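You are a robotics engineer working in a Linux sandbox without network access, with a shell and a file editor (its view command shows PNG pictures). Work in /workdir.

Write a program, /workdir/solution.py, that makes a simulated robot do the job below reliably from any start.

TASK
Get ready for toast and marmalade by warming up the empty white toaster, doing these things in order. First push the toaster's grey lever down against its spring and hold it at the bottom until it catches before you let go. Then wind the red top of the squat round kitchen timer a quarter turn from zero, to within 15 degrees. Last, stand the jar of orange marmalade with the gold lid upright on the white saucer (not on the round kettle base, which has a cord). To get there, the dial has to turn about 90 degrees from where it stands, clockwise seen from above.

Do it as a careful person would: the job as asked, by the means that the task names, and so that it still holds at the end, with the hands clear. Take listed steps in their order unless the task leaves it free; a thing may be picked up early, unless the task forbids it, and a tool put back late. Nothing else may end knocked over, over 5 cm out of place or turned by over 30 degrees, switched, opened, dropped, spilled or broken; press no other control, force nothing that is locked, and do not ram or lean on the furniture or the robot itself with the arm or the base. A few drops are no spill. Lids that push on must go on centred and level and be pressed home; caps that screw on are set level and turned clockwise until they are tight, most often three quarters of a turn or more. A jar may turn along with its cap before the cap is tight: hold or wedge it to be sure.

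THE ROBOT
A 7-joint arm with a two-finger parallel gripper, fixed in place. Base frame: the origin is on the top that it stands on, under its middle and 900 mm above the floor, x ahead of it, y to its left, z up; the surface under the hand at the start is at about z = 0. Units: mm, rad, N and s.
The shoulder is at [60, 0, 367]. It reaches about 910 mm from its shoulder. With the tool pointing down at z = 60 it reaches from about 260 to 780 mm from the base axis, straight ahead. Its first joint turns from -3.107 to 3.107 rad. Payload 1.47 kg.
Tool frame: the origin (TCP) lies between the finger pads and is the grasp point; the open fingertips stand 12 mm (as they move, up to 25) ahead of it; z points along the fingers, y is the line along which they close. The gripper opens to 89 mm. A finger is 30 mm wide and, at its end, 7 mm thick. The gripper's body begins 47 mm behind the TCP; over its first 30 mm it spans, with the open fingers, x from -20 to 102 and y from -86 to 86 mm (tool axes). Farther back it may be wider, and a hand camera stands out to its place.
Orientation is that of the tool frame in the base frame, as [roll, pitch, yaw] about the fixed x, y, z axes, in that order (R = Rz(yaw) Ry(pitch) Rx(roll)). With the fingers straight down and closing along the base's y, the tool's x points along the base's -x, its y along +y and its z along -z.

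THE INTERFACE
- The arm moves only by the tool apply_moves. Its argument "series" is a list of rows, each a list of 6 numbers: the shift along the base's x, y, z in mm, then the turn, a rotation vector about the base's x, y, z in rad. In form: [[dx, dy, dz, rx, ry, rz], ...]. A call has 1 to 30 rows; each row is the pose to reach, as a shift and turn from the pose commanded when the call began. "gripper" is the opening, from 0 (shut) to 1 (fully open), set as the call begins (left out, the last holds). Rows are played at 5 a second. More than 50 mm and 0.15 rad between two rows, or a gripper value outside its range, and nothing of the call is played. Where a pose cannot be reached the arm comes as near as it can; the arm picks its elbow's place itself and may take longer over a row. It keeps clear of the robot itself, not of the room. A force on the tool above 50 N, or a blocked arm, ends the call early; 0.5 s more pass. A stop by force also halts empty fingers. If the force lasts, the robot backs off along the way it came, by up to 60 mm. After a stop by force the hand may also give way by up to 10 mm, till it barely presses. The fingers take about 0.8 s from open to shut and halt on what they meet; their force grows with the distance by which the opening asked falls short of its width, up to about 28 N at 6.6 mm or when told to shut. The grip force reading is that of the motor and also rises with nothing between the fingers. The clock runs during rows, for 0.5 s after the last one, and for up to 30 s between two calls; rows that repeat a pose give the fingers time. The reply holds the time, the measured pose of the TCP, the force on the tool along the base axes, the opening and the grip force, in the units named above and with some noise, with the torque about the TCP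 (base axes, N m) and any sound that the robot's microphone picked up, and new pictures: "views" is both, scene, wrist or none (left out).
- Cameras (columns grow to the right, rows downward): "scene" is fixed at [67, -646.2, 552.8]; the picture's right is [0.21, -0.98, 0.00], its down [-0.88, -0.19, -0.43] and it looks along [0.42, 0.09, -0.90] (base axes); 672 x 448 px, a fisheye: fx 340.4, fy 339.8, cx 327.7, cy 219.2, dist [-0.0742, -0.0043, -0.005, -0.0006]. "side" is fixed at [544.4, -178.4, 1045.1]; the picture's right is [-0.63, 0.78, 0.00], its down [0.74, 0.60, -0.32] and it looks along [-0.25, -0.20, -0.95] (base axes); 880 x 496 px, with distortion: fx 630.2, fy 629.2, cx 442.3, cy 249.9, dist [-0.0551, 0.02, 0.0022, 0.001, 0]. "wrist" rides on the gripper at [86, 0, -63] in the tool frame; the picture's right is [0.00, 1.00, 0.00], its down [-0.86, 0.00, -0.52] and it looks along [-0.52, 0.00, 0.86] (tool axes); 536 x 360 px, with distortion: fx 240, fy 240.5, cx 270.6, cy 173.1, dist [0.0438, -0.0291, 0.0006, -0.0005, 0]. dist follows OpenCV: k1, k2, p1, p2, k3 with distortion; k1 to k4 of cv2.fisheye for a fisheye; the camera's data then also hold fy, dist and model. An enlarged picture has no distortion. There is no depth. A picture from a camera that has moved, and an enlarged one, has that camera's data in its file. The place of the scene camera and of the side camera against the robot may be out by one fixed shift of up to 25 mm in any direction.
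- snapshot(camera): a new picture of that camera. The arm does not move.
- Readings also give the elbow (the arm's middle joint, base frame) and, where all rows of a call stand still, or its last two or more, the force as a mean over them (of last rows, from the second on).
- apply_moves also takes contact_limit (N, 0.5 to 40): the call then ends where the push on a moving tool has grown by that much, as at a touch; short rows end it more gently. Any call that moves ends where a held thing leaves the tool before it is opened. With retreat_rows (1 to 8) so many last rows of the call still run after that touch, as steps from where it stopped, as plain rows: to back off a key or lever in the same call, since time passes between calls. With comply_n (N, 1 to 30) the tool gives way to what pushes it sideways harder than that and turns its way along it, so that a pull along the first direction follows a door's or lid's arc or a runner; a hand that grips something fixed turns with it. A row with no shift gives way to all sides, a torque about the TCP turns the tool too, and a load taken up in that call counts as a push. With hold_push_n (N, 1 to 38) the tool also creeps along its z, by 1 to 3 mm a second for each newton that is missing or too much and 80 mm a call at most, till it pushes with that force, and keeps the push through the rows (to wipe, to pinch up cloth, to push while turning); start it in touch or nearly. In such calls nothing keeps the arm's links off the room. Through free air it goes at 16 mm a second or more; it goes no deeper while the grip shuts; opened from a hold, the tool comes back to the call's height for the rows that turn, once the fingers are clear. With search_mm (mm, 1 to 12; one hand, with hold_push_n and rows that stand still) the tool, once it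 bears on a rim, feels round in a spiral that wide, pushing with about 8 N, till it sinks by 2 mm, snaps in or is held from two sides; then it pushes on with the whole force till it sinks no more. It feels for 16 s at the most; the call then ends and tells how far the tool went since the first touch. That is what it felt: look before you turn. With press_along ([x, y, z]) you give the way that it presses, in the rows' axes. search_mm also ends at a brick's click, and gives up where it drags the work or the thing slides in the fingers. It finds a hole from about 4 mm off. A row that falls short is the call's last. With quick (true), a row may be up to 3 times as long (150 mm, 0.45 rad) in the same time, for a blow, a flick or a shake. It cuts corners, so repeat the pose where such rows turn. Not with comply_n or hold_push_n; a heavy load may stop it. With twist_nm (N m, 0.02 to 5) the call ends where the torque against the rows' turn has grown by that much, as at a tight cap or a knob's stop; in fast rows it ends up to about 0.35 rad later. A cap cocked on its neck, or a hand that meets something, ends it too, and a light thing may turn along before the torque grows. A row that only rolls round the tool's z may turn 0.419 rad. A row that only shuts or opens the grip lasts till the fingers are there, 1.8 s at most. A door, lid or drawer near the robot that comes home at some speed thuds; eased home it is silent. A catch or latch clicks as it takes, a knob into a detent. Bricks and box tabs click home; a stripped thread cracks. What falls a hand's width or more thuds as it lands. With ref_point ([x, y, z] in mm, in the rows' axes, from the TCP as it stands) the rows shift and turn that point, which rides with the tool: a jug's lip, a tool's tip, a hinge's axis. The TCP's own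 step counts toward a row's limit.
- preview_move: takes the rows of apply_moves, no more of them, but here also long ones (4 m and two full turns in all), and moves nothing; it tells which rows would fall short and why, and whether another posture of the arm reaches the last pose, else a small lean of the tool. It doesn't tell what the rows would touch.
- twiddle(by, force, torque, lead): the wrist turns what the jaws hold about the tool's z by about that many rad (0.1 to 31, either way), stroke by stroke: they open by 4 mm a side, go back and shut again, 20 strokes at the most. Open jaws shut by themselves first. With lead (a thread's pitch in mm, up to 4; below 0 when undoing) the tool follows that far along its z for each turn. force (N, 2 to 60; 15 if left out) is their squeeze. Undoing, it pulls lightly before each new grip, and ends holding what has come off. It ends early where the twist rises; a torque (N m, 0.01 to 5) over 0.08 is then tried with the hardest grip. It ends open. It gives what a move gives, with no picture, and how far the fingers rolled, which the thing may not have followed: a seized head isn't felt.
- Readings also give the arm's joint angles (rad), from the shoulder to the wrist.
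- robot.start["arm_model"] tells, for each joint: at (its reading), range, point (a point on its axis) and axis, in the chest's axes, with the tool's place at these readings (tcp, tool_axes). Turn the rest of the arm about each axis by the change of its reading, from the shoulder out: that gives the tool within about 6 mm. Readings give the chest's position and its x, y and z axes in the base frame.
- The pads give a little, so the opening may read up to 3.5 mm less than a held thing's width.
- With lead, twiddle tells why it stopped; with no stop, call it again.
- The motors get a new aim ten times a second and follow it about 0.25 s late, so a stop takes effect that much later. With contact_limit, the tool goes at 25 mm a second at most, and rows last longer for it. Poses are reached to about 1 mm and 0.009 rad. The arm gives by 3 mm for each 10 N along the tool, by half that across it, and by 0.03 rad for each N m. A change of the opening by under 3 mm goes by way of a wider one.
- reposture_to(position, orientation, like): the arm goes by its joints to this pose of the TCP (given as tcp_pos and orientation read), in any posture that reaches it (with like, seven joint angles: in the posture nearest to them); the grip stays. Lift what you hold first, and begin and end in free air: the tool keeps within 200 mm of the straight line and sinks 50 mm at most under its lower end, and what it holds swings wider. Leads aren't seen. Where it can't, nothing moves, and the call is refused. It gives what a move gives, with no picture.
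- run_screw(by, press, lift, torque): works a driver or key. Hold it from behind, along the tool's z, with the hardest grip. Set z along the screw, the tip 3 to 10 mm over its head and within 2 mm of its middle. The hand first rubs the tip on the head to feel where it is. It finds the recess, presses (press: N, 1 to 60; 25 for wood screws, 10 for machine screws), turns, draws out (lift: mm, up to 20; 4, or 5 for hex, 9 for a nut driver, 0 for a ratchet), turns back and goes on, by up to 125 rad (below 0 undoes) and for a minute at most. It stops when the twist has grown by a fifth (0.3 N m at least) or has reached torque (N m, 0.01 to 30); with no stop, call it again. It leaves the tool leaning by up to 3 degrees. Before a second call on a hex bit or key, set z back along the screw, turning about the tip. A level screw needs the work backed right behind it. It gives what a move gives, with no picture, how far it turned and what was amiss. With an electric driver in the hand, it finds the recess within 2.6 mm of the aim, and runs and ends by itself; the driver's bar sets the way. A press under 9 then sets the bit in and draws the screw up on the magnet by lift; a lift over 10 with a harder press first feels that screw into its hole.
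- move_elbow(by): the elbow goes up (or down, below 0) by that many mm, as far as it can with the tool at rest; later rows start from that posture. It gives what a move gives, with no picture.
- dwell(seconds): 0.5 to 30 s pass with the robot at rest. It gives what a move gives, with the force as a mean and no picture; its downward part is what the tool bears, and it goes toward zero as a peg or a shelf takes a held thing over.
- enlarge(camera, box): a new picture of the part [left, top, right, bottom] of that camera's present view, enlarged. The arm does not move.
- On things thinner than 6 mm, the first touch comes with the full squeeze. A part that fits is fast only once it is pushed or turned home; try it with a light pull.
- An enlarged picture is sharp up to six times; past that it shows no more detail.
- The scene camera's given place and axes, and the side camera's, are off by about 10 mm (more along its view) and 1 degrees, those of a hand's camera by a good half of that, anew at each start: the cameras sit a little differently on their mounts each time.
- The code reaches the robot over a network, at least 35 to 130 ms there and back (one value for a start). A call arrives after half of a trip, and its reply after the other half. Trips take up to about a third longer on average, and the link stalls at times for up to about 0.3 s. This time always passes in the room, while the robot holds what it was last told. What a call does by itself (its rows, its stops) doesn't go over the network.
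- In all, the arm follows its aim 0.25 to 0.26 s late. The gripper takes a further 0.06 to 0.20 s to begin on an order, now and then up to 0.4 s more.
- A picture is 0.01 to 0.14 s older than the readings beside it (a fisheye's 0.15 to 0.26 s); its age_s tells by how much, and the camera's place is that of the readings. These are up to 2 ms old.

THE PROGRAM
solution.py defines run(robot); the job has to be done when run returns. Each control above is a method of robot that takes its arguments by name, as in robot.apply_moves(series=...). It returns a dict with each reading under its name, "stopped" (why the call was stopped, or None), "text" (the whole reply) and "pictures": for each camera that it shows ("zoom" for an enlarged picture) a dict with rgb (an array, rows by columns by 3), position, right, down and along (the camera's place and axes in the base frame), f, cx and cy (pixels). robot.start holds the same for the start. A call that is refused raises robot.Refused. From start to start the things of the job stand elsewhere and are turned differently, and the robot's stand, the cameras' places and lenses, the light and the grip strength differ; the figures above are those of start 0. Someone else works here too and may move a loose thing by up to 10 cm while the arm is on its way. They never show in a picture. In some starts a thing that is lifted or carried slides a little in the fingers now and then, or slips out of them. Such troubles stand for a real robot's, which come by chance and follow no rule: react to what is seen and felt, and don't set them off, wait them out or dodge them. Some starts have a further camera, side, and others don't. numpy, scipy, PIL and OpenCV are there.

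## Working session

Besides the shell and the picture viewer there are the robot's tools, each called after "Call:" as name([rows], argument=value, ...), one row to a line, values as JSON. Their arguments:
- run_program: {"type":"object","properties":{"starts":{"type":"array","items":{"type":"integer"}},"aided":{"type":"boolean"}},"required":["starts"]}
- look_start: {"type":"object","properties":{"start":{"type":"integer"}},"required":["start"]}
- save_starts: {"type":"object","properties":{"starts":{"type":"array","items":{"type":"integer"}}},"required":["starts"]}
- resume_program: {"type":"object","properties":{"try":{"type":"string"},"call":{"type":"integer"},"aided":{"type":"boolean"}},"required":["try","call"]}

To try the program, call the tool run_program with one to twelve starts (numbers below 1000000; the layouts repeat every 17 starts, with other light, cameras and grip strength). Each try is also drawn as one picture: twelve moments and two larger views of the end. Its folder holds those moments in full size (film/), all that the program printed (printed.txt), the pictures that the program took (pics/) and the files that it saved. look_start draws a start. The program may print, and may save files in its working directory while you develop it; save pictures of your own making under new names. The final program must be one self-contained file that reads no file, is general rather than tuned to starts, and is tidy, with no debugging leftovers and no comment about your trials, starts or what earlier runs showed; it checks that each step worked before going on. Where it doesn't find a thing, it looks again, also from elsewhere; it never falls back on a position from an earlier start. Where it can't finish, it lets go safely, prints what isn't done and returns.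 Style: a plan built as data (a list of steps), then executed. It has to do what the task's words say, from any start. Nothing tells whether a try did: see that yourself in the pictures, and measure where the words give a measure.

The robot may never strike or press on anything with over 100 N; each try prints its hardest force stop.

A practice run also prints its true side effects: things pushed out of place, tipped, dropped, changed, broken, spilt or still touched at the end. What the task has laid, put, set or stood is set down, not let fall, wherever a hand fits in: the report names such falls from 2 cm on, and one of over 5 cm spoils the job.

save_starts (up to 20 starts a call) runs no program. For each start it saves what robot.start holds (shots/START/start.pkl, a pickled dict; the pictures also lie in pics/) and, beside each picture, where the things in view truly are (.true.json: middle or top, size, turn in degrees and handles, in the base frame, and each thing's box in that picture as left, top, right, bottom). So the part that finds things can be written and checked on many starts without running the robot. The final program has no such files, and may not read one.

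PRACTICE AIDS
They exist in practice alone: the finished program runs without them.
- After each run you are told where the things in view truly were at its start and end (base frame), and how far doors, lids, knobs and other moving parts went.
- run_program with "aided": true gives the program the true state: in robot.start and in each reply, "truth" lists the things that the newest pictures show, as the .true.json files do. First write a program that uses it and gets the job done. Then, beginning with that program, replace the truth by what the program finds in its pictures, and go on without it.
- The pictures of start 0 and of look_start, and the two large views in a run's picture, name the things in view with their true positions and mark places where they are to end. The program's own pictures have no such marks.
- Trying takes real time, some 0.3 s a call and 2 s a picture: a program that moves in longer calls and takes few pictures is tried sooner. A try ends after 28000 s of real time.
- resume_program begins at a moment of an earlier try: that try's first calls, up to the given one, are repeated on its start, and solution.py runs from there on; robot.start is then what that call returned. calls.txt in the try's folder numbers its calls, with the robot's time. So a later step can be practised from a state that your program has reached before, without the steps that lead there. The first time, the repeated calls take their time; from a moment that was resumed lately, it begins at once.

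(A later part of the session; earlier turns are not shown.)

```bash
cd /workdir/dev && wc -l p1_vision.py p2_arm.py p3_steps.py && cat p2_arm.py
```

```text
  449 p1_vision.py
  232 p2_arm.py
  400 p3_steps.py
 1081 total


# ---------------------------------------------------------------- the arm

class Pose(namedtuple("Pose", "position heading lean", defaults=(np.zeros(3),))):
    """The TCP, the azimuth of the tool's x, and the fingers' lean from straight down:
    a level vector as long as that angle, with its azimuth counted from the heading."""

    @property
    def axes(self):
        turn = Rotation.from_rotvec(np.radians(self.heading) * UP)
        tip = Rotation.from_rotvec(np.radians(np.cross(self.lean, UP)))
        return (turn * tip).as_matrix() * [1, -1, -1]

    @property
    def roll(self):
        """The heading against the arm's own, which the last joint makes up."""
        return wrap(self.heading - bearing(self.position))

    def carries(self, points):
        """Where points that are given in the tool frame are."""
        return self.position + points @ self.axes.T

    def shifted(self, shift):
        return self._replace(position=self.position + shift)

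    def at_least(self, z):
        return self.shifted(max(0.0, z - self.position[2]) * UP)

    def turned(self, angle):
        return self._replace(heading=self.heading + angle)

    def rolled_to(self, roll):
        return self.turned(roll - self.roll)

    def is_near(self, other, distance, angle):
        return (np.linalg.norm(other.position - self.position) < distance
                and np.hypot(self.turn_to(other), np.linalg.norm(other.lean - self.lean)) < angle)

    def turn_to(self, other):
        """The change of heading that keeps the last joint within its range."""
        return wrap(bearing(other.position) - bearing(self.position)) + other.roll - self.roll

    def line_to(self, other, parts):
        """The poses that lie those parts of the straight way to another."""
        turn = self.turn_to(other)
        return [Pose(self.position + part * (other.position - self.position), self.heading + part * turn,
                     self.lean + part * (other.lean - self.lean)) for part in parts]


def box_points(low, high):
    return list(product(*(np.linspace(a, b, int((b - a) / 30) + 2) for a, b in zip(low, high))))


HAND = np.vstack([box_points(*box) for box in HAND_BOXES])


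def way_through(*stops):
    """Poses close together along straight lines through the stops."""
    return [pose for a, b in zip(stops, stops[1:]) for pose in a.line_to(b, np.linspace(0, 1, 12)[1:])]


def out_of_reach(pose):
    """By how much the wrist would be too near the arm's foot or too far from its shoulder."""
    wrist = pose.carries(WRIST)
    return max(0.0, WRIST_RANGE[0] - apart(wrist, SHOULDER), np.linalg.norm(wrist - SHOULDER) - WRIST_RANGE[1])


class Arm:
    """The robot's controls in terms of poses, with its latest readings."""

    def __init__(self, robot):
        self.robot = robot
        self.mount = np.zeros(6)
        self.note(robot.start)

    def note(self, reply):
        """Keep the readings of a reply and tell why its call was stopped, if it was."""
        axes = Rotation.from_euler("xyz", reply["orientation"]).as_matrix()
        tilt, toward = np.arccos(np.clip(-axes[2, 2], -1, 1)), azimuth(axes[:, 2])
        heading = azimuth(Rotation.from_rotvec(tilt * direction(toward + 90)).apply(axes[:, 0]))
        self.pose = Pose(np.array(reply["tcp_pos"], dtype=float), heading,
                         np.degrees(tilt) * direction(toward - heading))
        self.width = reply["width"]
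        return reply["stopped"]

    def play(self, poses, **options):
        """Play the poses as rows, under half a turn to a call; tells why it stopped, if it did."""
        start = self.pose
        while poses:
            part = list(takewhile(lambda pose: abs(start.turn_to(pose)) < 165, poses[:30]))
            rows = [np.append(pose.position - start.position,
                              Rotation.from_matrix(pose.axes @ start.axes.T).as_rotvec()).tolist() for pose in part]
            stopped = self.note(self.robot.apply_moves(series=rows, **options))
            if stopped:
                return stopped
            start, poses = part[-1], poses[len(part):]
            if not self.pose.is_near(start, 10.0, 6.0):
                raise Trouble("the arm fell short of its aim")
        return None

    def move(self, *stops, step=45.0, roll_step=21.0, **options):
        """Go through the stops in straight lines, easing in at the last. A stop where the hand
        already is gives a still row, which waits for the fingers if these were told to move."""
        poses = []
        for number, (start, stop) in enumerate(zip((self.pose, *stops), stops), 1):
            way, tip = np.linalg.norm(stop.position - start.position), np.linalg.norm(stop.lean - start.lean)
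            only_rolls = way + tip < 1e-6 and np.linalg.norm(start.lean) < 2
            rows = max(way / step, np.hypot(start.turn_to(stop), tip) / (roll_step if only_rolls else 7.5))
            ease = [0.4] if number == len(stops) else []
            paces = [1.0] * max(1, int(np.ceil(rows - sum(ease)))) + ease
            poses += start.line_to(stop, np.cumsum(paces) / sum(paces))
        stopped = self.play(poses, **options)
        if stopped:
            raise Trouble(stopped)

    def feel(self, pose, force):
        """Go slowly toward a pose; True if something pushed back with that force on the way."""
        rows = int(np.linalg.norm(pose.position - self.pose.position) / 5) + 1
        return bool(self.play(self.pose.line_to(pose, np.arange(1, rows + 1) / rows), contact_limit=force))

    def swing_to(self, pose):
        """Go by the joints, through free air, to a pose with the elbow up and the last joint unwound."""
        like = np.radians([bearing(pose.position), 0, 0, 115, 0, 69 - np.linalg.norm(pose.lean), -pose.roll])
        orientation = Rotation.from_matrix(pose.axes).as_euler("xyz")
        stopped = self.note(self.robot.reposture_to(
            position=pose.position.tolist(), orientation=orientation.tolist(), like=like.tolist()))
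        if stopped:
            raise Trouble(stopped)

    def grip(self, opening):
        self.note(self.robot.apply_moves(series=[[0.0] * 6], gripper=opening))

    def look(self):
        return View(self.robot.snapshot(camera="wrist")["pictures"]["wrist"], self.mount)

    def zoom(self, view, point, radius):
        """An enlarged picture of what lies round a point of the present view."""
        half = view.f * radius / np.linalg.norm(point - view.origin) * np.array([1.5, 1.0])
        middle = np.clip(view.project(point)[0], half, view.rgb.shape[1::-1] - half)
        box = [int(edge) for edge in (*(middle - half), *(middle + half))]
        return View(self.robot.enlarge(camera="wrist", box=box)["pictures"]["zoom"], self.mount)


# ---------------------------------------------------------------- what is known, and kept up to date

class Job:
    """The arm and the latest knowledge of the things."""

    def __init__(self, robot):
        self.arm = Arm(robot)
        self.start_views = [View(picture) for picture in robot.start["pictures"].values()]
        self.views = []         # the hand's pictures that calibrate its camera
        self.places = {}        # (x, y, 0) by name; the toaster's third number is its azimuth
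        self.scale = None       # the ink round the dial at zero, counted from the index mark
        self.index = None       # the azimuth of the index mark, and where the timer stood then
        self.index_seen_at = None
        self.wound = 0.0
        self.hang = None        # the held jar's foot in the tool frame

    def calibrate(self):
        self.arm.mount = calibrate_mount(self.views)

    def track(self, view, name, reach=135.0):
        """Take a thing's place from a picture; False if it doesn't show near where it was."""
        last = self.places[name]
        found = find(view, name, last, reach)
        if found:
            self.places[name] = min(found, key=lambda place: apart(place, last))
        return bool(found)

    def inspect(self, name):
        """Look at a thing from above, then from further off and from its sides; gives the view that shows it."""
        for distance, roll in ((340.0, 0.0), (450.0, 0.0), (400.0, 35.0), (400.0, -35.0)):
            target = at_height(self.places[name], BULK[name].height)
            tilt = np.clip((apart(target, SHOULDER) - 300) / 8.5, 0, 62)
            pose = Pose(target, bearing(target) + roll, tilt * direction(-roll))
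            self.travel(pose.shifted(-pose.axes @ (CAMERA + distance * CAMERA_AIM)))
            self.views.append(self.arm.look())
            if self.track(self.views[-1], name, reach=0.6 * distance):
                return self.views[-1]
        raise Trouble(f"the {name} is not to be seen")

    def crowding(self, poses, body=HAND, skip=()):
        """By how much the body, in any of the poses, comes nearer than a finger's width to a thing."""
        points = np.vstack([pose.carries(body) for pose in poses])
        nearest = 20.0
        for name, place in self.places.items():
            if name not in skip:
                bulk = BULK[name]
                local = (points - at_height(place, 0.0)) @ direction(np.array([place[2], place[2] + 90])).T
                beyond = np.maximum(np.abs(local) - [bulk.length, bulk.width], 0)
                gaps = np.maximum(np.linalg.norm(beyond, axis=1) - bulk.radius, points[:, 2] - bulk.height)
                nearest = min(nearest, gaps.min())
        return 20.0 - nearest

    def travel(self, goal):
        """Take the empty hand to a pose in free air, over the top of the things if any is near the way."""
        arm = self.arm
        start, end = arm.pose.at_least(DIAL_VIEW_Z), goal
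        if self.crowding(way_through(start, end)) > self.crowding([start, end]) + 3:
            top = max(BULK[name].height for name in self.places) + 75
            start, end = start.at_least(top), end.at_least(top)
        if start.position[2] > arm.pose.position[2] + 10:
            arm.move(start)
        arm.swing_to(end)
        if end.position[2] > goal.position[2] + 1:
            arm.move(goal)

    def unmoved(self, before, name, watch):
        """Look whether a thing, and those to watch, are still where they were; search for it if it is gone."""
        view = self.arm.look()
        for other in watch:
            self.track(view, other)
        if not self.track(view, name):
            self.inspect(name)
            return False
        return all(apart(before[each], self.places[each]) < 20 for each in (name, *watch))

    def approach(self, name, choose_poses, watch):
        """Come close to a thing with open fingers, looking at it from high up and again from there.
        Gives the pose in which to take hold of it."""
        for _ in range(4):
            before = dict(self.places)
            close, grip = choose_poses(self)
            if not self.arm.pose.is_near(close.at_least(TRAVEL_Z), 45.0, 15.0):
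                self.travel(close.at_least(TRAVEL_Z))
            if self.unmoved(before, name, watch):
                self.arm.move(close.shifted(self.places[name] - before[name]), gripper=1.0)
                if self.unmoved(before, name, watch):
                    return grip.shifted(self.places[name] - before[name])
        raise Trouble(f"the {name} is never where it was last seen")
```

```bash
cd /workdir/dev && cat p3_steps.py
```

```text
# ---------------------------------------------------------------- step: find the things

def lookouts(job, sightings):
    """Poses to search from: rolling on the spot until the toaster or the saucer
    has been sighted, then over the stretch of counter that leads to them."""
    here = job.arm.pose.position

    def leads():
        turns = [wrap(bearing(place) - bearing(here)) for place in sightings["toaster"] + sightings["saucer"]]
        return [turn for turn in turns if abs(turn) < 90]

    for roll in (-155.0, -80.0, 0.0, 80.0, 155.0):
        if not leads():
            yield Pose(here, bearing(here) + roll)
    if leads():
        toward = bearing(here) + np.percentile(leads(), 25)
        for swing, distance, height, roll, tilt in LOOKOUTS:
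            position = at_height(SHOULDER, height) + distance * direction(toward + swing)
            yield Pose(position, toward + swing + roll, tilt * direction(0.0))


def survey(job):
    sightings = {name: [] for name in BULK}

    def sight(view):
        for name in BULK:
            sightings[name] += find(view, name, SHOULDER, 950.0)
            place = agreed(sightings[name])
            if place is not None:
                job.places[name] = place

    for view in job.start_views:
        sight(view)
    for count, pose in enumerate(lookouts(job, sightings), 1):
        job.arm.swing_to(pose)
        job.views.append(job.arm.look())
        sight(job.views[-1])
        if count >= 4 and all(name in job.places for name in NEEDED):
            return


def check_found(job):
    for name in NEEDED:
        if name not in job.places:
            raise Trouble(f"the {name} is not to be seen")
    for name in ("toaster", "saucer", "jar"):
        job.inspect(name)
    job.calibrate()


# ---------------------------------------------------------------- step: learn the timer's scale

def read_side(job):
    """The side of the timer under the hand, unrolled; None if the timer doesn't show."""
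    view = job.arm.look()
    job.views.append(view)
    if not job.track(view, "timer"):
        return None
    close = job.arm.zoom(view, job.places["timer"] + 42 * UP, 48.0)
    return unroll_timer(close, job.places["timer"]) if job.track(close, "timer", reach=10.0) else None


def learn_scale(job):
    def poses(job):
        timer = job.places["timer"]
        hover = Pose(at_height(timer, DIAL_VIEW_Z), bearing(timer) + 150)
        return hover, hover

    job.approach("timer", poses, watch=["jar"])
    sides, first_place = [], job.places["timer"]
    for _ in range(6):
        if sides:
            job.arm.move(job.arm.pose.turned(-60.0))
        sides.append(read_side(job))
        if sides[-1] is None or apart(first_place, job.places["timer"]) > 20:
            raise Trouble("the timer is no longer under the hand")
    inks, facings, marks = map(np.array, zip(*sides))
    weights = facings[:, None, :] ** 6 + 1e-9
    job.index, job.index_seen_at = index_azimuth(marks.max(axis=0)), job.places["timer"]
    if job.index is not None:
        job.scale = np.roll((inks * weights).sum(axis=0) / weights.sum(axis=0), -round(job.index), axis=1)
    job.calibrate()


def check_scale(job):
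    if job.scale is None:
        raise Trouble("the timer's index mark is not to be seen")


# ---------------------------------------------------------------- step: latch the lever

def lever_poses(toaster):
    """The pose from which the lever shows, and that in which the shut fingertips lie on it."""
    inward = direction(toaster[2])
    on_top = Pose(at_height(toaster, LEVER_TOP) - LEVER_AHEAD * inward, toaster[2] - 90, 40 * direction(90.0))
    on_top = on_top.shifted(-on_top.axes @ SHUT_FINGERTIP)
    return on_top.shifted(90 * UP - 45 * inward), on_top


def press_lever(job):
    arm = job.arm
    job.inspect("toaster")
    toaster = job.places["toaster"]
    hover, on_top = lever_poses(toaster)
    arm.grip(0.0)
    job.travel(hover)
    if any(apart(place, toaster) > 10 for place in find(arm.look(), "toaster", toaster, 135.0)):
        raise Trouble("the toaster has been moved")
    arm.move(on_top.shifted(8 * UP), step=35.0)
    arm.feel(on_top.shifted(-(LEVER_TRAVEL + 10) * UP), force=14.0)
    bottom = arm.pose
    arm.move(*[bottom] * LEVER_HOLD_ROWS, bottom.shifted(25 * UP - 6 * direction(toaster[2])), hover)


def check_lever(job):
    if slit_showing(job.arm.look(), job.places["toaster"]) < 0.85:
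        raise Trouble("the lever has not stayed down")


# ---------------------------------------------------------------- step: wind the timer

def index_roll(job):
    """The roll at which the hand's camera faces the timer's index mark."""
    return float(np.clip(wrap(job.index - bearing(job.places["timer"])), -MAX_ROLL, MAX_ROLL))


def dial_poses(job):
    """Over the timer and round its dial, headed so that the whole turn clears its neighbours."""
    timer, turn = job.places["timer"], WIND - job.wound

    def grip(roll):
        return Pose(at_height(timer, DIAL_GRIP_Z), bearing(timer) + roll)

    def cost(roll):
        sweep = [grip(roll - part * turn) for part in np.linspace(0, 1, 7)]
        rolling = abs(roll - job.arm.pose.roll) + 0.5 * abs(roll - turn - index_roll(job))
        return 30 * job.crowding(sweep, skip=["timer"]) + rolling

    rolls = [roll for roll in np.arange(-MAX_ROLL, MAX_ROLL + 1, 10.0) if abs(roll - turn) <= MAX_ROLL]
    best = grip(min(rolls, key=cost))
    return best.at_least(DIAL_CLOSE_Z), best


def wind_timer(job):
    """Turn the dial by what is still missing, pressing down so that the timer's body stays put,
    then rise to where the index mark shows."""
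    arm = job.arm
    grip = job.approach("timer", dial_poses, watch=["jar"])
    if abs(WIND - job.wound) > WIND_TOLERANCE:
        if arm.feel(grip, force=6.0):
            raise Trouble("the fingers met something beside the dial")
        around, pressing = arm.pose, arm.pose.shifted(-DIAL_PRESS * UP)
        try:
            arm.move(around, pressing, pressing, pressing.turned(job.wound - WIND), roll_step=13.0, gripper=0.0)
        finally:
            if abs(arm.width - 2 * BULK["timer"].radius) < 4:
                job.wound -= around.turn_to(arm.pose)
    above, facing = arm.pose.at_least(DIAL_VIEW_Z), index_roll(job)
    reading = above.rolled_to(np.clip(above.roll, facing - 30, facing + 30))
    arm.move(arm.pose, above, reading, gripper=1.0)


def check_timer(job):
    """Read the dial's scale against the index mark, rolling round to wherever that shows."""
    arm = job.arm
    for roll in (arm.pose.roll, index_roll(job), 135.0, 45.0, -45.0, -135.0):
        if abs(roll - arm.pose.roll) > 3:
            arm.move(arm.pose.rolled_to(roll))
        side = read_side(job)
        if side is None:
            raise Trouble("the timer is no longer under the hand")
        ink, facing, mark = side
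        index = index_azimuth(mark)
        if index is None:
            continue
        # The numerals look much alike, so the reading is sought near the hand's turn, less what
        # the timer's body has turned along; the mark tells that unless the timer has been moved.
        timer = job.places["timer"]
        along = wrap(job.index - index) if apart(timer, job.index_seen_at) < 15 else 0.0
        turns = round(job.wound - along) + np.arange(-25, 26)
        scores = scale_agreement(job.scale, np.roll(ink, -round(index), axis=1), np.roll(facing, -round(index)), turns)
        if scores.max() > 0.5:
            job.index, job.index_seen_at, job.wound = index, timer, float(turns[np.argmax(scores)])
            if abs(WIND - job.wound) > WIND_TOLERANCE:
                raise Trouble(f"the timer reads {job.wound:.0f} degrees")
            return
    raise Trouble("the timer's scale cannot be read")


# ---------------------------------------------------------------- step: stand the jar on the saucer

JAR_HANG = Pose(np.zeros(3), 0.0, JAR_TILT * direction(0.0)).axes.T @ [JAR_GRIP_SHORT, 0.0, -JAR_GRIP_Z]


def holding(foot, hang, swing):
    """The pose that has the jar's foot at that place, headed that far off the arm's own heading."""
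    pose = Pose(foot, bearing(foot) + swing, JAR_TILT * direction(0.0))
    return pose.shifted(-pose.axes @ hang)


def above_jar(grip):
    return grip.shifted(75 * UP - 25 * direction(grip.heading))


def best_swing(job, foot, hang):
    """The least swing at which the arm reaches a jar standing there and the hand clears its neighbours."""
    def cost(swing):
        pose = holding(foot, hang, swing)
        poses = [pose, above_jar(pose)]
        return abs(swing) + 3 * job.crowding(poses, skip=["jar"]) + 10 * max(map(out_of_reach, poses))

    return min(np.arange(-60.0, 61.0, 5.0), key=cost)


def jar_poses(job):
    """Over the jar and round its body."""
    jar = job.places["jar"]
    grip = holding(jar, JAR_HANG, best_swing(job, jar, JAR_HANG))
    return above_jar(grip), grip


def look_at_load(job):
    """See how the jar hangs now and where the saucer is; gives the jar's foot and whether the saucer showed."""
    pose, view = job.arm.pose, job.arm.look()
    foot = find_jar_near(view, pose.carries(job.hang))
    if foot is None or job.arm.width < 50:
        raise Trouble("the jar does not hang in the fingers as it should")
    job.hang = pose.axes.T @ (foot - pose.position)
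    return foot, job.track(view, "saucer")


def grip_jar(job):
    job.arm.grip(0.0)
    if abs(job.arm.width - 2 * BULK["jar"].radius) > 6:
        raise Trouble("the fingers did not close on the jar")
    job.hang = JAR_HANG


def lower_jar(job):
    """Lower the jar until it bears on something; gives its foot."""
    arm = job.arm
    arm.feel(arm.pose.shifted(-(max(arm.pose.carries(job.hang)[2], 0.0) + 12) * UP), force=3.0)
    return look_at_load(job)[0]


def set_jar_down(job):
    """Stand the jar where it is or, if that is on a rim, on the way back to where it stood; gives its foot."""
    foot = lower_jar(job)
    for _ in range(3):
        if foot[2] > STANDING_Z:
            lifted = job.arm.pose.shifted(25 * UP)
            job.arm.move(lifted, lifted.shifted(60 * direction(azimuth(job.places["jar"] - foot))))
            foot = lower_jar(job)
    return foot


def renew_grip(job):
    """Stand the jar, which has slid, and take it by its body again."""
    print("The jar has slid in the fingers; taking a new grip.")
    arm = job.arm
    foot = at_height(set_jar_down(job), 0.0)
    job.places["jar"], job.hang = foot, None
    arm.move(arm.pose, holding(foot, JAR_HANG, wrap(arm.pose.heading - bearing(foot))), step=20.0, gripper=1.0)
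    grip_jar(job)


def short_of_saucer(job, foot, distance):
    """The pose that has the jar at crossing height, that far from the saucer's middle on the foot's side."""
    saucer = job.places["saucer"]
    place = at_height(saucer, CROSSING_Z) + distance * direction(azimuth(foot - saucer))
    return holding(place, job.hang, best_swing(job, saucer, job.hang))


def way_to_saucer(job, foot):
    """Stops that lift the jar and carry it round what is in its way, low where the counter is bare, to just
    short of the saucer. Detours go to the toaster's side rather than toward the counter's edge."""
    start, saucer = job.arm.pose, job.places["saucer"]
    end = short_of_saucer(job, foot, 0.0)
    swings = wrap(end.heading - bearing(saucer)), wrap(start.heading - bearing(foot))
    along = direction(azimuth(saucer - foot))
    inward = np.cross(UP, along)
    inward *= np.sign(inward @ (job.places["toaster"] - foot))
    girth = BULK["jar"].radius * direction(np.arange(0.0, 360.0, 30.0))
    body = np.vstack([HAND, job.hang + girth @ start.axes])
    abreast = foot + along * np.clip(along @ (job.places["timer"] - foot), 0, apart(foot, saucer))

    def stops(height, detour):
        corners = [foot, abreast + detour * inward] if detour else [foot]
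        if apart(corners[-1], saucer) > NEAR_SAUCER:
            back = direction(azimuth(corners[-1] - saucer))
            corners += [saucer + (BESIDE_SAUCER + 30) * back, saucer + BESIDE_SAUCER * back]
        heights = [height] * (len(corners) - 1) + [CROSSING_Z]
        left = [apart(corner, saucer) for corner in corners]
        return [holding(at_height(corner, z), job.hang, swing)
                for corner, z, swing in zip(corners, heights, np.interp(left, [0, left[0]], swings))]

    def cost(choice):
        height, detour = choice
        crowding = job.crowding(way_through(*stops(*choice), end), body, skip=["jar", "saucer"])
        return 20 * crowding + max(detour, -5 * detour) + 2 * height

    choices = product(CARRY_HEIGHTS, (0, -20, 20, 40, 60, 80, 110, 140, 180))
    return stops(*min(choices, key=cost))


def carry_jar(job):
    """Bring the jar over the saucer's middle leg by leg, with a look at both before each. There is
    no halt over the rim, where a jar that slips would topple, but one soon after it, so that a jar
    that has slid down cannot be dragged far against the saucer."""
    for _ in range(16):
        foot, saucer_shows = look_at_load(job)
        left = apart(foot, job.places["saucer"])
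        if left < CENTRED:
            return
        if left > OVER_SAUCER and np.linalg.norm(job.hang - JAR_HANG) > 15:
            renew_grip(job)
        elif left > NEAR_SAUCER or foot[2] < CROSSING_Z - 5:
            job.arm.move(*way_to_saucer(job, foot), step=35.0)
        elif left < OVER_SAUCER:
            job.arm.move(short_of_saucer(job, foot, 0.0), step=35.0)
        elif saucer_shows:
            job.arm.move(short_of_saucer(job, foot, INSIDE_RIM))
        else:
            let_go(job)
            job.inspect("saucer")
            raise Trouble("the saucer is not where it was")
    raise Trouble("the jar does not get to the saucer")


def move_jar(job):
    job.arm.move(job.approach("jar", jar_poses, watch=["timer", "saucer"]), step=28.0)
    grip_jar(job)
    carry_jar(job)
    if lower_jar(job)[2] > STANDING_Z:
        raise Trouble("the jar does not come down in the saucer's well")
    release(job)


def check_jar(job):
    view = job.arm.look()
    if not job.track(view, "saucer"):
        view = job.inspect("saucer")
    foot = find_jar_near(view, job.places["jar"])
    if foot is None or abs(foot[2] - SAUCER_WELL.height) > 12 or apart(foot, job.places["saucer"]) > IN_WELL:
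        raise Trouble("the jar does not stand in the middle of the saucer")


# ---------------------------------------------------------------- the plan

def release(job):
    """Open the fingers where they are and draw the hand up and back."""
    arm = job.arm
    if job.hang is not None:
        job.places["jar"], job.hang = at_height(arm.pose.carries(job.hang), 0.0), None
    rise, ahead = max(0.0, TRAVEL_Z - arm.pose.position[2]), at_height(arm.pose.axes[:, 2], 0.0)
    clear = arm.pose.shifted(rise * (UP - 0.35 * ahead))
    if 20 < arm.width < 80:
        arm.move(arm.pose, clear, gripper=1.0)
    elif rise > 10:
        arm.move(clear)


def let_go(job):
    """After any trouble: set down what is held and get the hand clear."""
    holds_jar = job.hang is not None and job.arm.width > 50
    for action in [set_jar_down, release] if holds_jar else [release]:
        try:
            action(job)
        except (Trouble, job.arm.robot.Refused) as trouble:
            print(f"While letting go: {trouble}")


Step = namedtuple("Step", "goal act check tries")
PLAN = [
    Step("find the toaster, the timer, the jar and the saucer", survey, check_found, tries=2),
    Step("learn the timer's scale at zero", learn_scale, check_scale, tries=3),
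    Step("push the toaster's lever down until it catches", press_lever, check_lever, tries=4),
    Step("wind the timer a quarter turn", wind_timer, check_timer, tries=5),
    Step("stand the jar on the saucer", move_jar, check_jar, tries=6),
]


def run(robot):
    job = Job(robot)
    for number, step in enumerate(PLAN):
        for _ in range(step.tries):
            try:
                step.act(job)
                step.check(job)
            except (Trouble, robot.Refused) as trouble:
                print(f"Trying to {step.goal}: {trouble}")
                let_go(job)
            else:
                print(f"Done: {step.goal}.")
                break
        else:
            print("Not done: " + "; ".join(later.goal for later in PLAN[number:]) + ".")
            return
```

```bash
cd /workdir/dev && cat p1_vision.py
```

```text
"""Warm up the toaster, wind the kitchen timer a quarter turn, stand the marmalade on the saucer.

The toaster pops up by itself and the timer runs down, so everything is found and
measured first; the three actions then follow each other with short looks between.
Lengths are in mm and angles in degrees unless a name says otherwise.
"""
from collections import namedtuple
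from itertools import combinations, product, takewhile

import cv2
import numpy as np
from scipy.optimize import least_squares
from scipy.spatial.transform import Rotation

UP = np.array([0.0, 0.0, 1.0])

# The robot. Places on the hand are in the tool frame; a box is its low and its high corner.
SHOULDER = np.array([60.0, 0.0, 367.0])
CAMERA, CAMERA_AIM = np.array([86.0, 0.0, -63.0]), np.array([-0.517, 0.0, 0.856])
WRIST = np.array([-76.0, 0.0, -247.0])
SHUT_FINGERTIP = np.array([0.0, 7.0, 24.5])
HAND_BOXES = [
    ((-15, 44, -15), (15, 60, 18)), ((-15, -60, -15), (15, -44, 18)),    # fingers
    ((-18, 44, -47), (18, 80, -20)), ((-18, -80, -47), (18, -44, -20)),  # their links
    ((-20, -86, -77), (20, 86, -47)), ((20, -30, -95), (102, 30, -47)),  # body and camera
    ((-42, -42, -290), (42, 42, -95)), ((-120, -42, -290), (-42, 42, -205)),
]
MAX_ROLL = 160.0                # of the hand against the arm, either way
WRIST_RANGE = (205.0, 637.0)    # least distance from the first joint's axis, greatest from the shoulder

# The things. An outline is a list of (height, radius) rings; a bulk is an upright box
# with half its length and width given, grown all round by a radius.
Ring = namedtuple("Ring", "height radius")
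Bulk = namedtuple("Bulk", "height radius length width", defaults=(0.0, 0.0))
BULK = {
    "toaster": Bulk(190.0, 25.0, 110.0, 53.0),
    "timer": Bulk(62.0, 31.0),
    "jar": Bulk(107.0, 36.0),
    "saucer": Bulk(20.0, 75.0),
    "kettle base": Bulk(23.0, 92.0),
    "bottle": Bulk(215.0, 45.0),
}
NEEDED = ("toaster", "timer", "jar", "saucer")
DIAL_OUTLINE = [(48.5, 31.2), (53.0, 30.4), (57.5, 27.2), (62.0, 21.5)]
LID_OUTLINE = [(95.0, 27.0), (102.0, 28.3), (107.0, 29.3)]
CAP_OUTLINE = [(182.0, 33.5), (195.0, 33.5), (206.0, 32.0)]
SAUCER_RIM, SAUCER_WELL = Ring(17.0, 72.0), Ring(5.0, 40.0)
KETTLE_RADII = (76.0, 90.0)
SLOT_Z, SLOT_LENGTH, SLOT_WIDTH, SLOT_SPACING = 177.0, 137.0, 28.0, 60.0
LEVER_AHEAD, FACE_AHEAD = 152.0, 133.5      # from the middle of the bread slots
LEVER_TOP, LEVER_TRAVEL = 148.0, 58.0
SLIT_HEIGHTS = np.arange(102.0, 142.0)      # of the slit that the lever hides while it is up
INDEX_HEIGHTS = np.arange(24.0, 31.1, 1.0)  # of the red mark on the timer's body
SCALE_HEIGHTS = np.arange(36.0, 47.1, 0.5)  # of the printed band on its dial
EDGE_INSET = 1.4                            # pixels by which a colour patch ends short of its rim

# The job.
WIND, WIND_TOLERANCE = 93.0, 8.0            # a little over a quarter turn, as the timer runs down
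TRAVEL_Z = 195.0
LEVER_HOLD_ROWS = 3                         # still rows with the lever at the bottom
DIAL_GRIP_Z, DIAL_CLOSE_Z, DIAL_VIEW_Z = 60.0, 88.0, 175.0
DIAL_PRESS = 5.0                            # how much deeper the hand aims while it turns the dial
JAR_GRIP_Z, JAR_TILT = 72.0, 50.0
JAR_GRIP_SHORT = 7.0                        # of the jar's axis, which keeps the palm off the lid
CARRY_HEIGHTS = (15.0, 40.0)                # of the jar's foot over the bare counter, and over flat things
CROSSING_Z = 34.0                           # of its foot over the saucer
STANDING_Z = 11.0                           # a foot that bears higher than this is on a rim
BESIDE_SAUCER, INSIDE_RIM = 128.0, 36.0     # the jar's two halts, as distances from the saucer's middle
NEAR_SAUCER, OVER_SAUCER = 173.0, 95.0      # between these the saucer shows well beyond the held jar
CENTRED, IN_WELL = 8.0, 12.5                # further out than the second, the jar leans on the slope
LOOKOUTS = [                                # swing, distance from the shoulder, height, roll, tilt
    (0, 440, 400, 0, 31), (6, 520, 390, 0, 60), (-6, 430, 360, 75, 12), (0, 400, 360, -75, 12),
    (0, 420, 430, -155, 0), (-15, 520, 400, 0, 55), (0, 520, 400, 155, 0), (8, 340, 400, 0, 10),
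]


class Trouble(Exception):
    """A try at a step went wrong; the message says how."""


def direction(angle):
    """The level unit vector at that azimuth (or one for each of many)."""
    a = np.radians(angle)
    return np.stack([np.cos(a), np.sin(a), np.zeros_like(a)], axis=-1)


def azimuth(vector):
    return float(np.degrees(np.arctan2(vector[1], vector[0])))


def wrap(angle):
    return (angle + 180.0) % 360.0 - 180.0


def at_height(point, z):
    return np.array([point[0], point[1], z], dtype=float)


def apart(a, b):
    """Distance seen from above."""
    return float(np.hypot(a[0] - b[0], a[1] - b[1]))


def bearing(point):
    """The azimuth of a point, seen from the arm's first joint."""
    return azimuth(point - SHOULDER)


# ---------------------------------------------------------------- cameras

class View:
    """A picture with its camera; a mount correction (shift, turn in rad) may be put on it."""

    def __init__(self, picture, mount=np.zeros(6)):
        self.rgb = np.ascontiguousarray(picture["rgb"], dtype=np.uint8)
        self.f = float(picture["f"])
        self.matrix = np.array([[self.f, 0, picture["cx"]],
                                [0, picture.get("fy", self.f), picture["cy"]], [0, 0, 1.0]])
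        self.dist = np.array(picture.get("dist", np.zeros(5)), dtype=float)
        self.fisheye = picture.get("model") == "fisheye"
        self.given_origin = np.array(picture["position"], dtype=float)
        axes = np.column_stack([picture["right"], picture["down"], picture["along"]])
        self.given_axes = Rotation.from_matrix(axes).as_matrix()
        self.remount(mount)

    def remount(self, mount):
        self.origin = self.given_origin + self.given_axes @ mount[:3]
        self.axes = self.given_axes @ Rotation.from_rotvec(mount[3:]).as_matrix()

    def own_rays(self, pixels):
        """Unit rays in the camera's own axes."""
        undistort = cv2.fisheye.undistortPoints if self.fisheye else cv2.undistortPoints
        flat = undistort(np.array(pixels, dtype=float).reshape(-1, 1, 2), self.matrix, self.dist)
        rays = np.column_stack([flat.reshape(-1, 2), np.ones(len(flat))])
        return rays / np.linalg.norm(rays, axis=1, keepdims=True)

    def rays(self, pixels):
        return self.own_rays(pixels) @ self.axes.T

    def project(self, points):
        """Pixels of points, and which of them fall in the picture."""
        local = (np.asarray(points, dtype=float) - self.origin) @ self.axes
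        depth = np.maximum(local[..., 2], 1e-3)
        x, y = local[..., 0] / depth, local[..., 1] / depth
        r2 = x * x + y * y
        k = self.dist
        if self.fisheye:
            r = np.sqrt(r2) + 1e-9
            t2 = np.arctan(r) ** 2
            gain = np.arctan(r) / r * (1 + t2 * (k[0] + t2 * (k[1] + t2 * (k[2] + t2 * k[3]))))
            x, y, valid = x * gain, y * gain, r2 < 9
        else:
            valid = r2 < 2.2
            r2 = np.minimum(r2, 2.2)
            gain = 1 + r2 * (k[0] + r2 * (k[1] + r2 * k[4]))
            x, y = (x * gain + 2 * k[2] * x * y + k[3] * (r2 + 2 * x * x),
                    y * gain + 2 * k[3] * x * y + k[2] * (r2 + 2 * y * y))
        pixels = np.stack([x, y], axis=-1) * np.diag(self.matrix)[:2] + self.matrix[:2, 2]
        size = np.array(self.rgb.shape[1::-1])
        return pixels, valid & np.all((pixels >= 1) & (pixels <= size - 2), axis=-1)

    def sample(self, points):
        """Colours at a rows-by-columns array of points, and which of them are in the picture."""
        pixels, inside = self.project(points)
        pixels = np.where(inside[..., None], pixels, 0).astype(np.float32)
        colours = cv2.remap(self.rgb, pixels[..., 0], pixels[..., 1], cv2.INTER_LINEAR)
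        return colours.astype(np.float32), inside

    def plan(self, centre, half, z, step):
        """The level plane at height z seen from above: its points, colours and visibility."""
        ticks = np.arange(-half, half + step / 2, step)
        x, y = np.meshgrid(centre[0] + ticks, centre[1] + ticks)
        points = np.stack([x, y, np.full_like(x, z)], axis=-1)
        return (points, *self.sample(points))


def calibrate_mount(views):
    """How the hand's camera really sits: the correction that makes rays to matched spots meet."""
    sift = cv2.SIFT_create(contrastThreshold=0.015)
    spots = []
    for view in views:
        keys, codes = sift.detectAndCompute(cv2.cvtColor(view.rgb, cv2.COLOR_RGB2GRAY), None)
        spots.append((view.own_rays([k.pt for k in keys]), codes) if len(keys) > 2 else None)
    pairs = []
    for i, j in combinations(range(len(views)), 2):
        if spots[i] and spots[j] and np.linalg.norm(views[i].given_origin - views[j].given_origin) > 40:
            for best, second in cv2.BFMatcher().knnMatch(spots[i][1], spots[j][1], k=2):
                if best.distance < 0.75 * second.distance:
                    pairs.append((i, j, spots[i][0][best.queryIdx], spots[j][0][best.trainIdx]))
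    if len(pairs) < 40:
        raise Trouble("the hand's pictures have too little in common to calibrate its camera")
    first, second, first_rays, second_rays = map(np.array, zip(*pairs))
    given_axes = np.array([view.given_axes for view in views])
    given_origins = np.array([view.given_origin for view in views])

    def misses(mount):
        """By how many pixels each pair of rays misses, and how far off they pass each other."""
        axes = given_axes @ Rotation.from_rotvec(mount[3:]).as_matrix()
        origins = given_origins + given_axes @ mount[:3]
        a = np.einsum("nij,nj->ni", axes[first], first_rays)
        b = np.einsum("nij,nj->ni", axes[second], second_rays)
        base = origins[second] - origins[first]
        across_a, across_b, normal = np.cross(base, a), np.cross(base, b), np.cross(a, b)
        miss = views[0].f * np.sum(across_a * b, 1) / np.sqrt(np.sum(across_a ** 2 + across_b ** 2, 1))
        ranges = np.minimum(np.sum(across_a * normal, 1), np.sum(across_b * normal, 1))
        return miss, ranges / (np.sum(normal ** 2, 1) + 1e-12)

    mount, spread = np.zeros(6), np.array([6.0, 6.0, 6.0, 0.01, 0.01, 0.01])
    for gate, scale in ((20.0, 3.0), (4.0, 1.0), (2.0, 0.5)):
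        miss, ranges = misses(mount)
        use = (np.abs(miss) < gate) & (ranges > 140) & (ranges < 3000)
        mount = least_squares(lambda m: np.append(misses(m)[0][use], 0.3 * m / spread), mount,
                              loss="cauchy", f_scale=scale, x_scale=spread).x
    return mount


# ---------------------------------------------------------------- finding things

def balanced(rgb):
    """The colour channels, scaled so that the counter and the like come out white."""
    rgb = cv2.GaussianBlur(rgb, (0, 0), 0.7).astype(np.float32)
    some = rgb[::4, ::4].reshape(-1, 3)
    pale = some[(some.min(1) > 0.62 * some.max(1)) & (some.max(1) < 250)]
    if len(pale) < 200:
        pale = some
    white = np.median(pale[pale.sum(1) >= np.median(pale.sum(1))], axis=0)
    return np.moveaxis(rgb / np.maximum(white, 1.0), -1, 0)


def is_red(r, g, b):
    return (r > 1.6 * g) & (r > 0.16) & (g - b < 0.13 * (r - b))


def is_gold(r, g, b):
    return (b < 0.58 * g) & (r > 0.16) & (g - b > 0.5 * (r - b)) & (r > 0.98 * g)


def is_blue(r, g, b):
    return (b > 1.9 * r) & (b > 1.35 * g) & (b > 0.2)


COLOURED = {"timer": (is_red, DIAL_OUTLINE), "jar": (is_gold, LID_OUTLINE), "bottle": (is_blue, CAP_OUTLINE)}


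def patch_edges(view, colour):
    """The edge pixels of each patch of that colour, less those on the picture's border."""
    mask = colour(*balanced(view.rgb)).astype(np.uint8)
    mask = cv2.morphologyEx(mask, cv2.MORPH_CLOSE, np.ones((3, 3), np.uint8))
    mask = cv2.morphologyEx(mask, cv2.MORPH_OPEN, np.ones((3, 3), np.uint8))
    size = np.array(mask.shape[::-1])
    for contour in cv2.findContours(mask, cv2.RETR_EXTERNAL, cv2.CHAIN_APPROX_NONE)[0]:
        edge = contour[:, 0, :].astype(float)
        edge = edge[np.all((edge > 1) & (edge < size - 2), axis=1)]
        if len(edge) >= 30 and cv2.contourArea(contour) > 100:
            yield edge[::len(edge) // 120 + 1], cv2.contourArea(contour)


def fit_outline(view, edge, outline, guess, free_height=False):
    """The foot of the upright round thing with that outline, and the share of its girth that fits."""
    rays = view.rays(edge)
    rays[:, 2] = np.minimum(rays[:, 2], -0.05)
    heights, radii = np.array(outline).T

    def spokes(foot):
        reach = (heights[:, None] + (foot[2] if free_height else guess[2]) - view.origin[2]) / rays[:, 2]
        offsets = view.origin[:2] + reach[..., None] * rays[:, :2] - foot[:2]
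        gaps = (np.linalg.norm(offsets, axis=-1) - radii[:, None]) * view.f / np.abs(reach)
        return gaps.min(axis=0) + EDGE_INSET, offsets[len(heights) // 2]

    foot = np.array(guess[:3 if free_height else 2], dtype=float)
    girth = view.f * radii.max() / np.linalg.norm(at_height(guess, guess[2] + heights[0]) - view.origin)
    for scale in (0.15 * girth, 1.0):
        foot = least_squares(lambda p: spokes(p)[0], foot, loss="cauchy", f_scale=scale, max_nfev=25).x
    gaps, offsets = spokes(foot)
    good = offsets[np.abs(gaps) < 1.5 + 0.03 * girth]
    sectors = np.unique(np.floor(np.degrees(np.arctan2(good[:, 1], good[:, 0])) / 15))
    return (foot if free_height else at_height(foot, guess[2])), len(sectors) / 24


def find_coloured(view, name, z=0.0):
    """Where things with the top of the timer, the jar or the bottle stand, if they stand at height z."""
    colour, outline = COLOURED[name]
    height, radius = outline[len(outline) // 2]
    found = []
    for edge, area in patch_edges(view, colour):
        ray = view.rays([(edge.min(axis=0) + edge.max(axis=0)) / 2])[0]
        reach = (z + height - view.origin[2]) / min(ray[2], -1e-3)
        if ray[2] > -0.3 or not 0 < reach < 1600:
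            continue
        if not 0.3 < area / (np.pi * (view.f * radius / reach) ** 2) < 3.5:
            continue
        foot, share = fit_outline(view, edge, outline, at_height(view.origin + reach * ray, z))
        if share >= 0.55:
            found.append(foot)
    return found


def find_jar_near(view, guess):
    """The foot of the jar that is near the guess, at whatever height it stands or hangs; None if not seen."""
    edges = sorted(patch_edges(view, is_gold), key=lambda patch: -patch[1])
    for edge, _ in edges[:2]:
        foot, share = fit_outline(view, edge, LID_OUTLINE, guess, free_height=True)
        if share >= 0.4 and apart(foot, guess) < 35 and abs(foot[2] - guess[2]) < 60:
            return foot
    return None


def ring_scores(grey, inside, radii):
    """For each radius (in cells), how well the edges round each cell follow a circle: 0 to 1."""
    grey = cv2.GaussianBlur(np.log(grey + 10), (0, 0), 0.8)
    slope = cv2.Sobel(grey, cv2.CV_32F, 1, 0) + 1j * cv2.Sobel(grey, cv2.CV_32F, 0, 1)
    field = slope ** 2 / (np.abs(slope) ** 2 + 0.15 ** 2)
    field *= cv2.erode(inside.astype(np.uint8), np.ones((7, 7), np.uint8))
    for radius in radii:
        ticks = np.arange(-int(radius) - 3, int(radius) + 4)
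        spoke = ticks[None, :] + 1j * ticks[:, None]
        weight = np.exp(-0.5 * ((np.abs(spoke) - radius) / 0.8) ** 2)
        kernel = weight / weight.sum() * np.exp(2j * np.angle(spoke))
        yield sum(cv2.filter2D(part(field).astype(np.float32), -1, part(kernel).astype(np.float32),
                               borderType=cv2.BORDER_CONSTANT) for part in (np.real, np.imag))


def fit_saucer_rim(view, guess):
    """The saucer's middle from where its white glaze ends, and the share of the rim that fits."""
    z, radius = SAUCER_RIM
    spokes = direction(np.arange(0.0, 360.0, 3.0))
    middle, share = np.array(guess[:2], dtype=float), 0.0
    for half in (7.0, 3.5):
        steps = np.arange(radius + 1 - half, radius + 1 + half, 0.5)
        colours, inside = view.sample(at_height(middle, z) + steps[None, :, None] * spokes[:, None, :])
        blue = cv2.GaussianBlur(colours[..., 2], (5, 1), 1.0)
        fall = (blue[:, :-2] - blue[:, 2:]) / (blue[:, :-2] + 30)
        use = inside.all(axis=1) & (fall.max(axis=1) > 0.02) & (blue[:, 0] > 0.55 * np.percentile(blue[:, 0], 85))
        if use.sum() < 15:
            return at_height(middle, 0.0), 0.0
        first = np.argmax(fall > 0.6 * fall.max(axis=1, keepdims=True), axis=1)
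        rim = (middle + steps[first + 1, None] * spokes[:, :2])[use]
        fit = least_squares(lambda p: np.append(np.linalg.norm(rim - p[:2], axis=1) - p[2], 2 * (p[2] - radius)),
                            [*middle, radius], loss="cauchy", f_scale=1.0, max_nfev=25)
        middle, share = fit.x[:2], np.sum(np.abs(fit.fun[:-1]) < 1.5) / len(spokes)
    return at_height(middle, 0.0), share


def find_disc(view, name, centre, half):
    """The saucers (a rim round a well) or the kettle bases (two rims round a flat) in that square."""
    step = 2.0
    points, colours, inside = view.plan(centre, half, SAUCER_RIM.height, step)
    grey = colours.mean(axis=-1)
    radii = [SAUCER_WELL.radius, *([SAUCER_RIM.radius] if name == "saucer" else KETTLE_RADII)]
    well, *rims = ring_scores(grey, inside, np.array(radii) / step)
    if name == "saucer":
        score = rims[0] * (cv2.dilate(well, np.ones((7, 7), np.uint8)) > 0.33)
    else:
        score = np.min(rims, axis=0) * (cv2.dilate(well, np.ones((31, 31), np.uint8)) < 0.33)
    white = colours.min(axis=-1) * inside
    brim = cv2.circle(np.zeros((71, 71), np.float32), (35, 35), round(56 / step), 1.0, round(20 / step))
    pale = cv2.filter2D(white, -1, brim / brim.sum()) > 0.33 * np.percentile(white, 98)
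    peaks = pale & (score > 0.4) & (score >= cv2.dilate(score, np.ones((41, 41), np.uint8)))
    found = [at_height(point, 0.0) for point in points[peaks][np.argsort(-score[peaks])][:3]]
    if name == "saucer":
        found = [middle for middle, share in (fit_saucer_rim(view, point) for point in found) if share >= 0.4]
    return found


def find_toasters(view, centre, half):
    """Pairs of dark bread slots in that square, as (x, y, azimuth from the lever's end to the far end)."""
    step = 1.5
    points, colours, inside = view.plan(centre, half, SLOT_Z, step)
    grey = np.where(inside, colours.mean(axis=-1), 0).astype(np.uint8)
    around = cv2.morphologyEx(grey, cv2.MORPH_CLOSE, np.ones((31, 31), np.uint8))
    for darkness in (0.5, 0.35, 0.2):
        dark = ((grey < darkness * around) & (around > 30) & inside).astype(np.uint8)
        dark = cv2.morphologyEx(dark, cv2.MORPH_OPEN, np.ones((5, 5), np.uint8))
        count, labels, stats, _ = cv2.connectedComponentsWithStats(dark)
        slots = []
        for label in range(1, count):
            if 0.6 < stats[label, cv2.CC_STAT_AREA] * step ** 2 / (SLOT_LENGTH * SLOT_WIDTH) < 1.5:
                cells = points[labels == label][:, :2]
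                spread, axes = np.linalg.eigh(np.cov(cells.T))
                width, length = np.sqrt(12 * spread)
                if abs(length - SLOT_LENGTH) < 12 and abs(width - SLOT_WIDTH) < 7:
                    slots.append((cells.mean(axis=0), axes[:, 1]))
        for (a, along_a), (b, along_b) in combinations(slots, 2):
            middle = (a + b) / 2
            along = along_a + along_b * np.sign(along_a @ along_b)
            along *= np.sign(along @ middle) / np.linalg.norm(along)
            if abs(along_a @ along_b) > 0.99 and abs(apart(a, b) - SLOT_SPACING) < 7 and abs((a - b) @ along) < 10:
                return [np.array([*middle, azimuth(along)])]
    return []


def find(view, name, centre, reach):
    """The places of that kind of thing that the picture shows within reach of the centre."""
    if name in COLOURED:
        found = find_coloured(view, name)
    elif name == "toaster":
        found = find_toasters(view, centre, reach + 100)
    else:
        found = find_disc(view, name, centre, reach + 100)
    return [place for place in found if apart(place, centre) < reach and apart(place, SHOULDER) > 180]


def agreed(sightings):
    """The place on which most sightings agree; None unless at least two do."""
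    groups = [[b for b in sightings if apart(a, b) < 50] for a in sightings]
    largest = max(groups, key=len, default=[])
    return np.median(largest, axis=0) if len(largest) >= 2 else None


def slit_showing(view, toaster):
    """How much shows of the dark slit above a lever that is down: 0 to 1."""
    face = at_height(toaster, 0.0) - FACE_AHEAD * direction(toaster[2])
    sideways = np.arange(-12.0, 12.1, 0.5)[None, :, None] * direction(toaster[2] + 90)
    colours, inside = view.sample(face + SLIT_HEIGHTS[:, None, None] * UP + sideways)
    grey = colours.mean(axis=-1)
    beside = np.minimum(grey[:, :8].max(axis=1), grey[:, -8:].max(axis=1))
    return float(np.mean(inside.all(axis=1) & (grey[:, 8:-8].min(axis=1) < 0.4 * beside)))


def unroll_timer(view, timer):
    """The timer's side, a column for each degree of azimuth: the ink on its scale,
    how squarely each column is seen, and how much each looks like the red index mark."""
    angles = np.arange(360.0)
    heights = np.concatenate([INDEX_HEIGHTS, SCALE_HEIGHTS])
    ring = timer + BULK["timer"].radius * direction(angles)
    colours, inside = view.sample(ring[None, :, :] + heights[:, None, None] * UP)
    facing = np.clip(1 - np.abs(wrap(angles - azimuth(view.origin - timer))) / 58, 0, 1) * inside.all(axis=0)
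    body, band = colours[:len(INDEX_HEIGHTS)], colours[len(INDEX_HEIGHTS):, :, 0]
    paper = cv2.morphologyEx(np.tile(band, 3), cv2.MORPH_CLOSE, np.ones((1, 21), np.uint8))[:, 360:720]
    redness = np.median((body[..., 0] - body[..., 1]) / (body[..., 0] + body[..., 1] + 10), axis=0)
    mark = (redness - np.maximum(np.roll(redness, 7), np.roll(redness, -7))) * (facing > 0.1)
    return 1 - band / np.maximum(paper, 1.0), facing, mark


def index_azimuth(mark):
    """Where the index mark is, or None if it doesn't show."""
    if mark.max() < 0.06:
        return None
    near = np.argmax(mark) + np.arange(-3, 4)
    return float(np.average(near, weights=np.maximum(mark[near % 360], 0)))


def scale_agreement(reference, ink, facing, turns):
    """How well the ink that is seen agrees with the reference, turned clockwise by each of the turns."""
    seen = facing > 0.15
    shown = cv2.GaussianBlur(ink, (0, 0), 1.0)[:, seen].ravel()
    reference = cv2.GaussianBlur(np.tile(reference, 3), (0, 0), 1.0)[:, 360:720]
    return np.array([np.corrcoef(np.roll(reference, -turn, axis=1)[:, seen].ravel(), shown)[0, 1]
                     for turn in turns])
```

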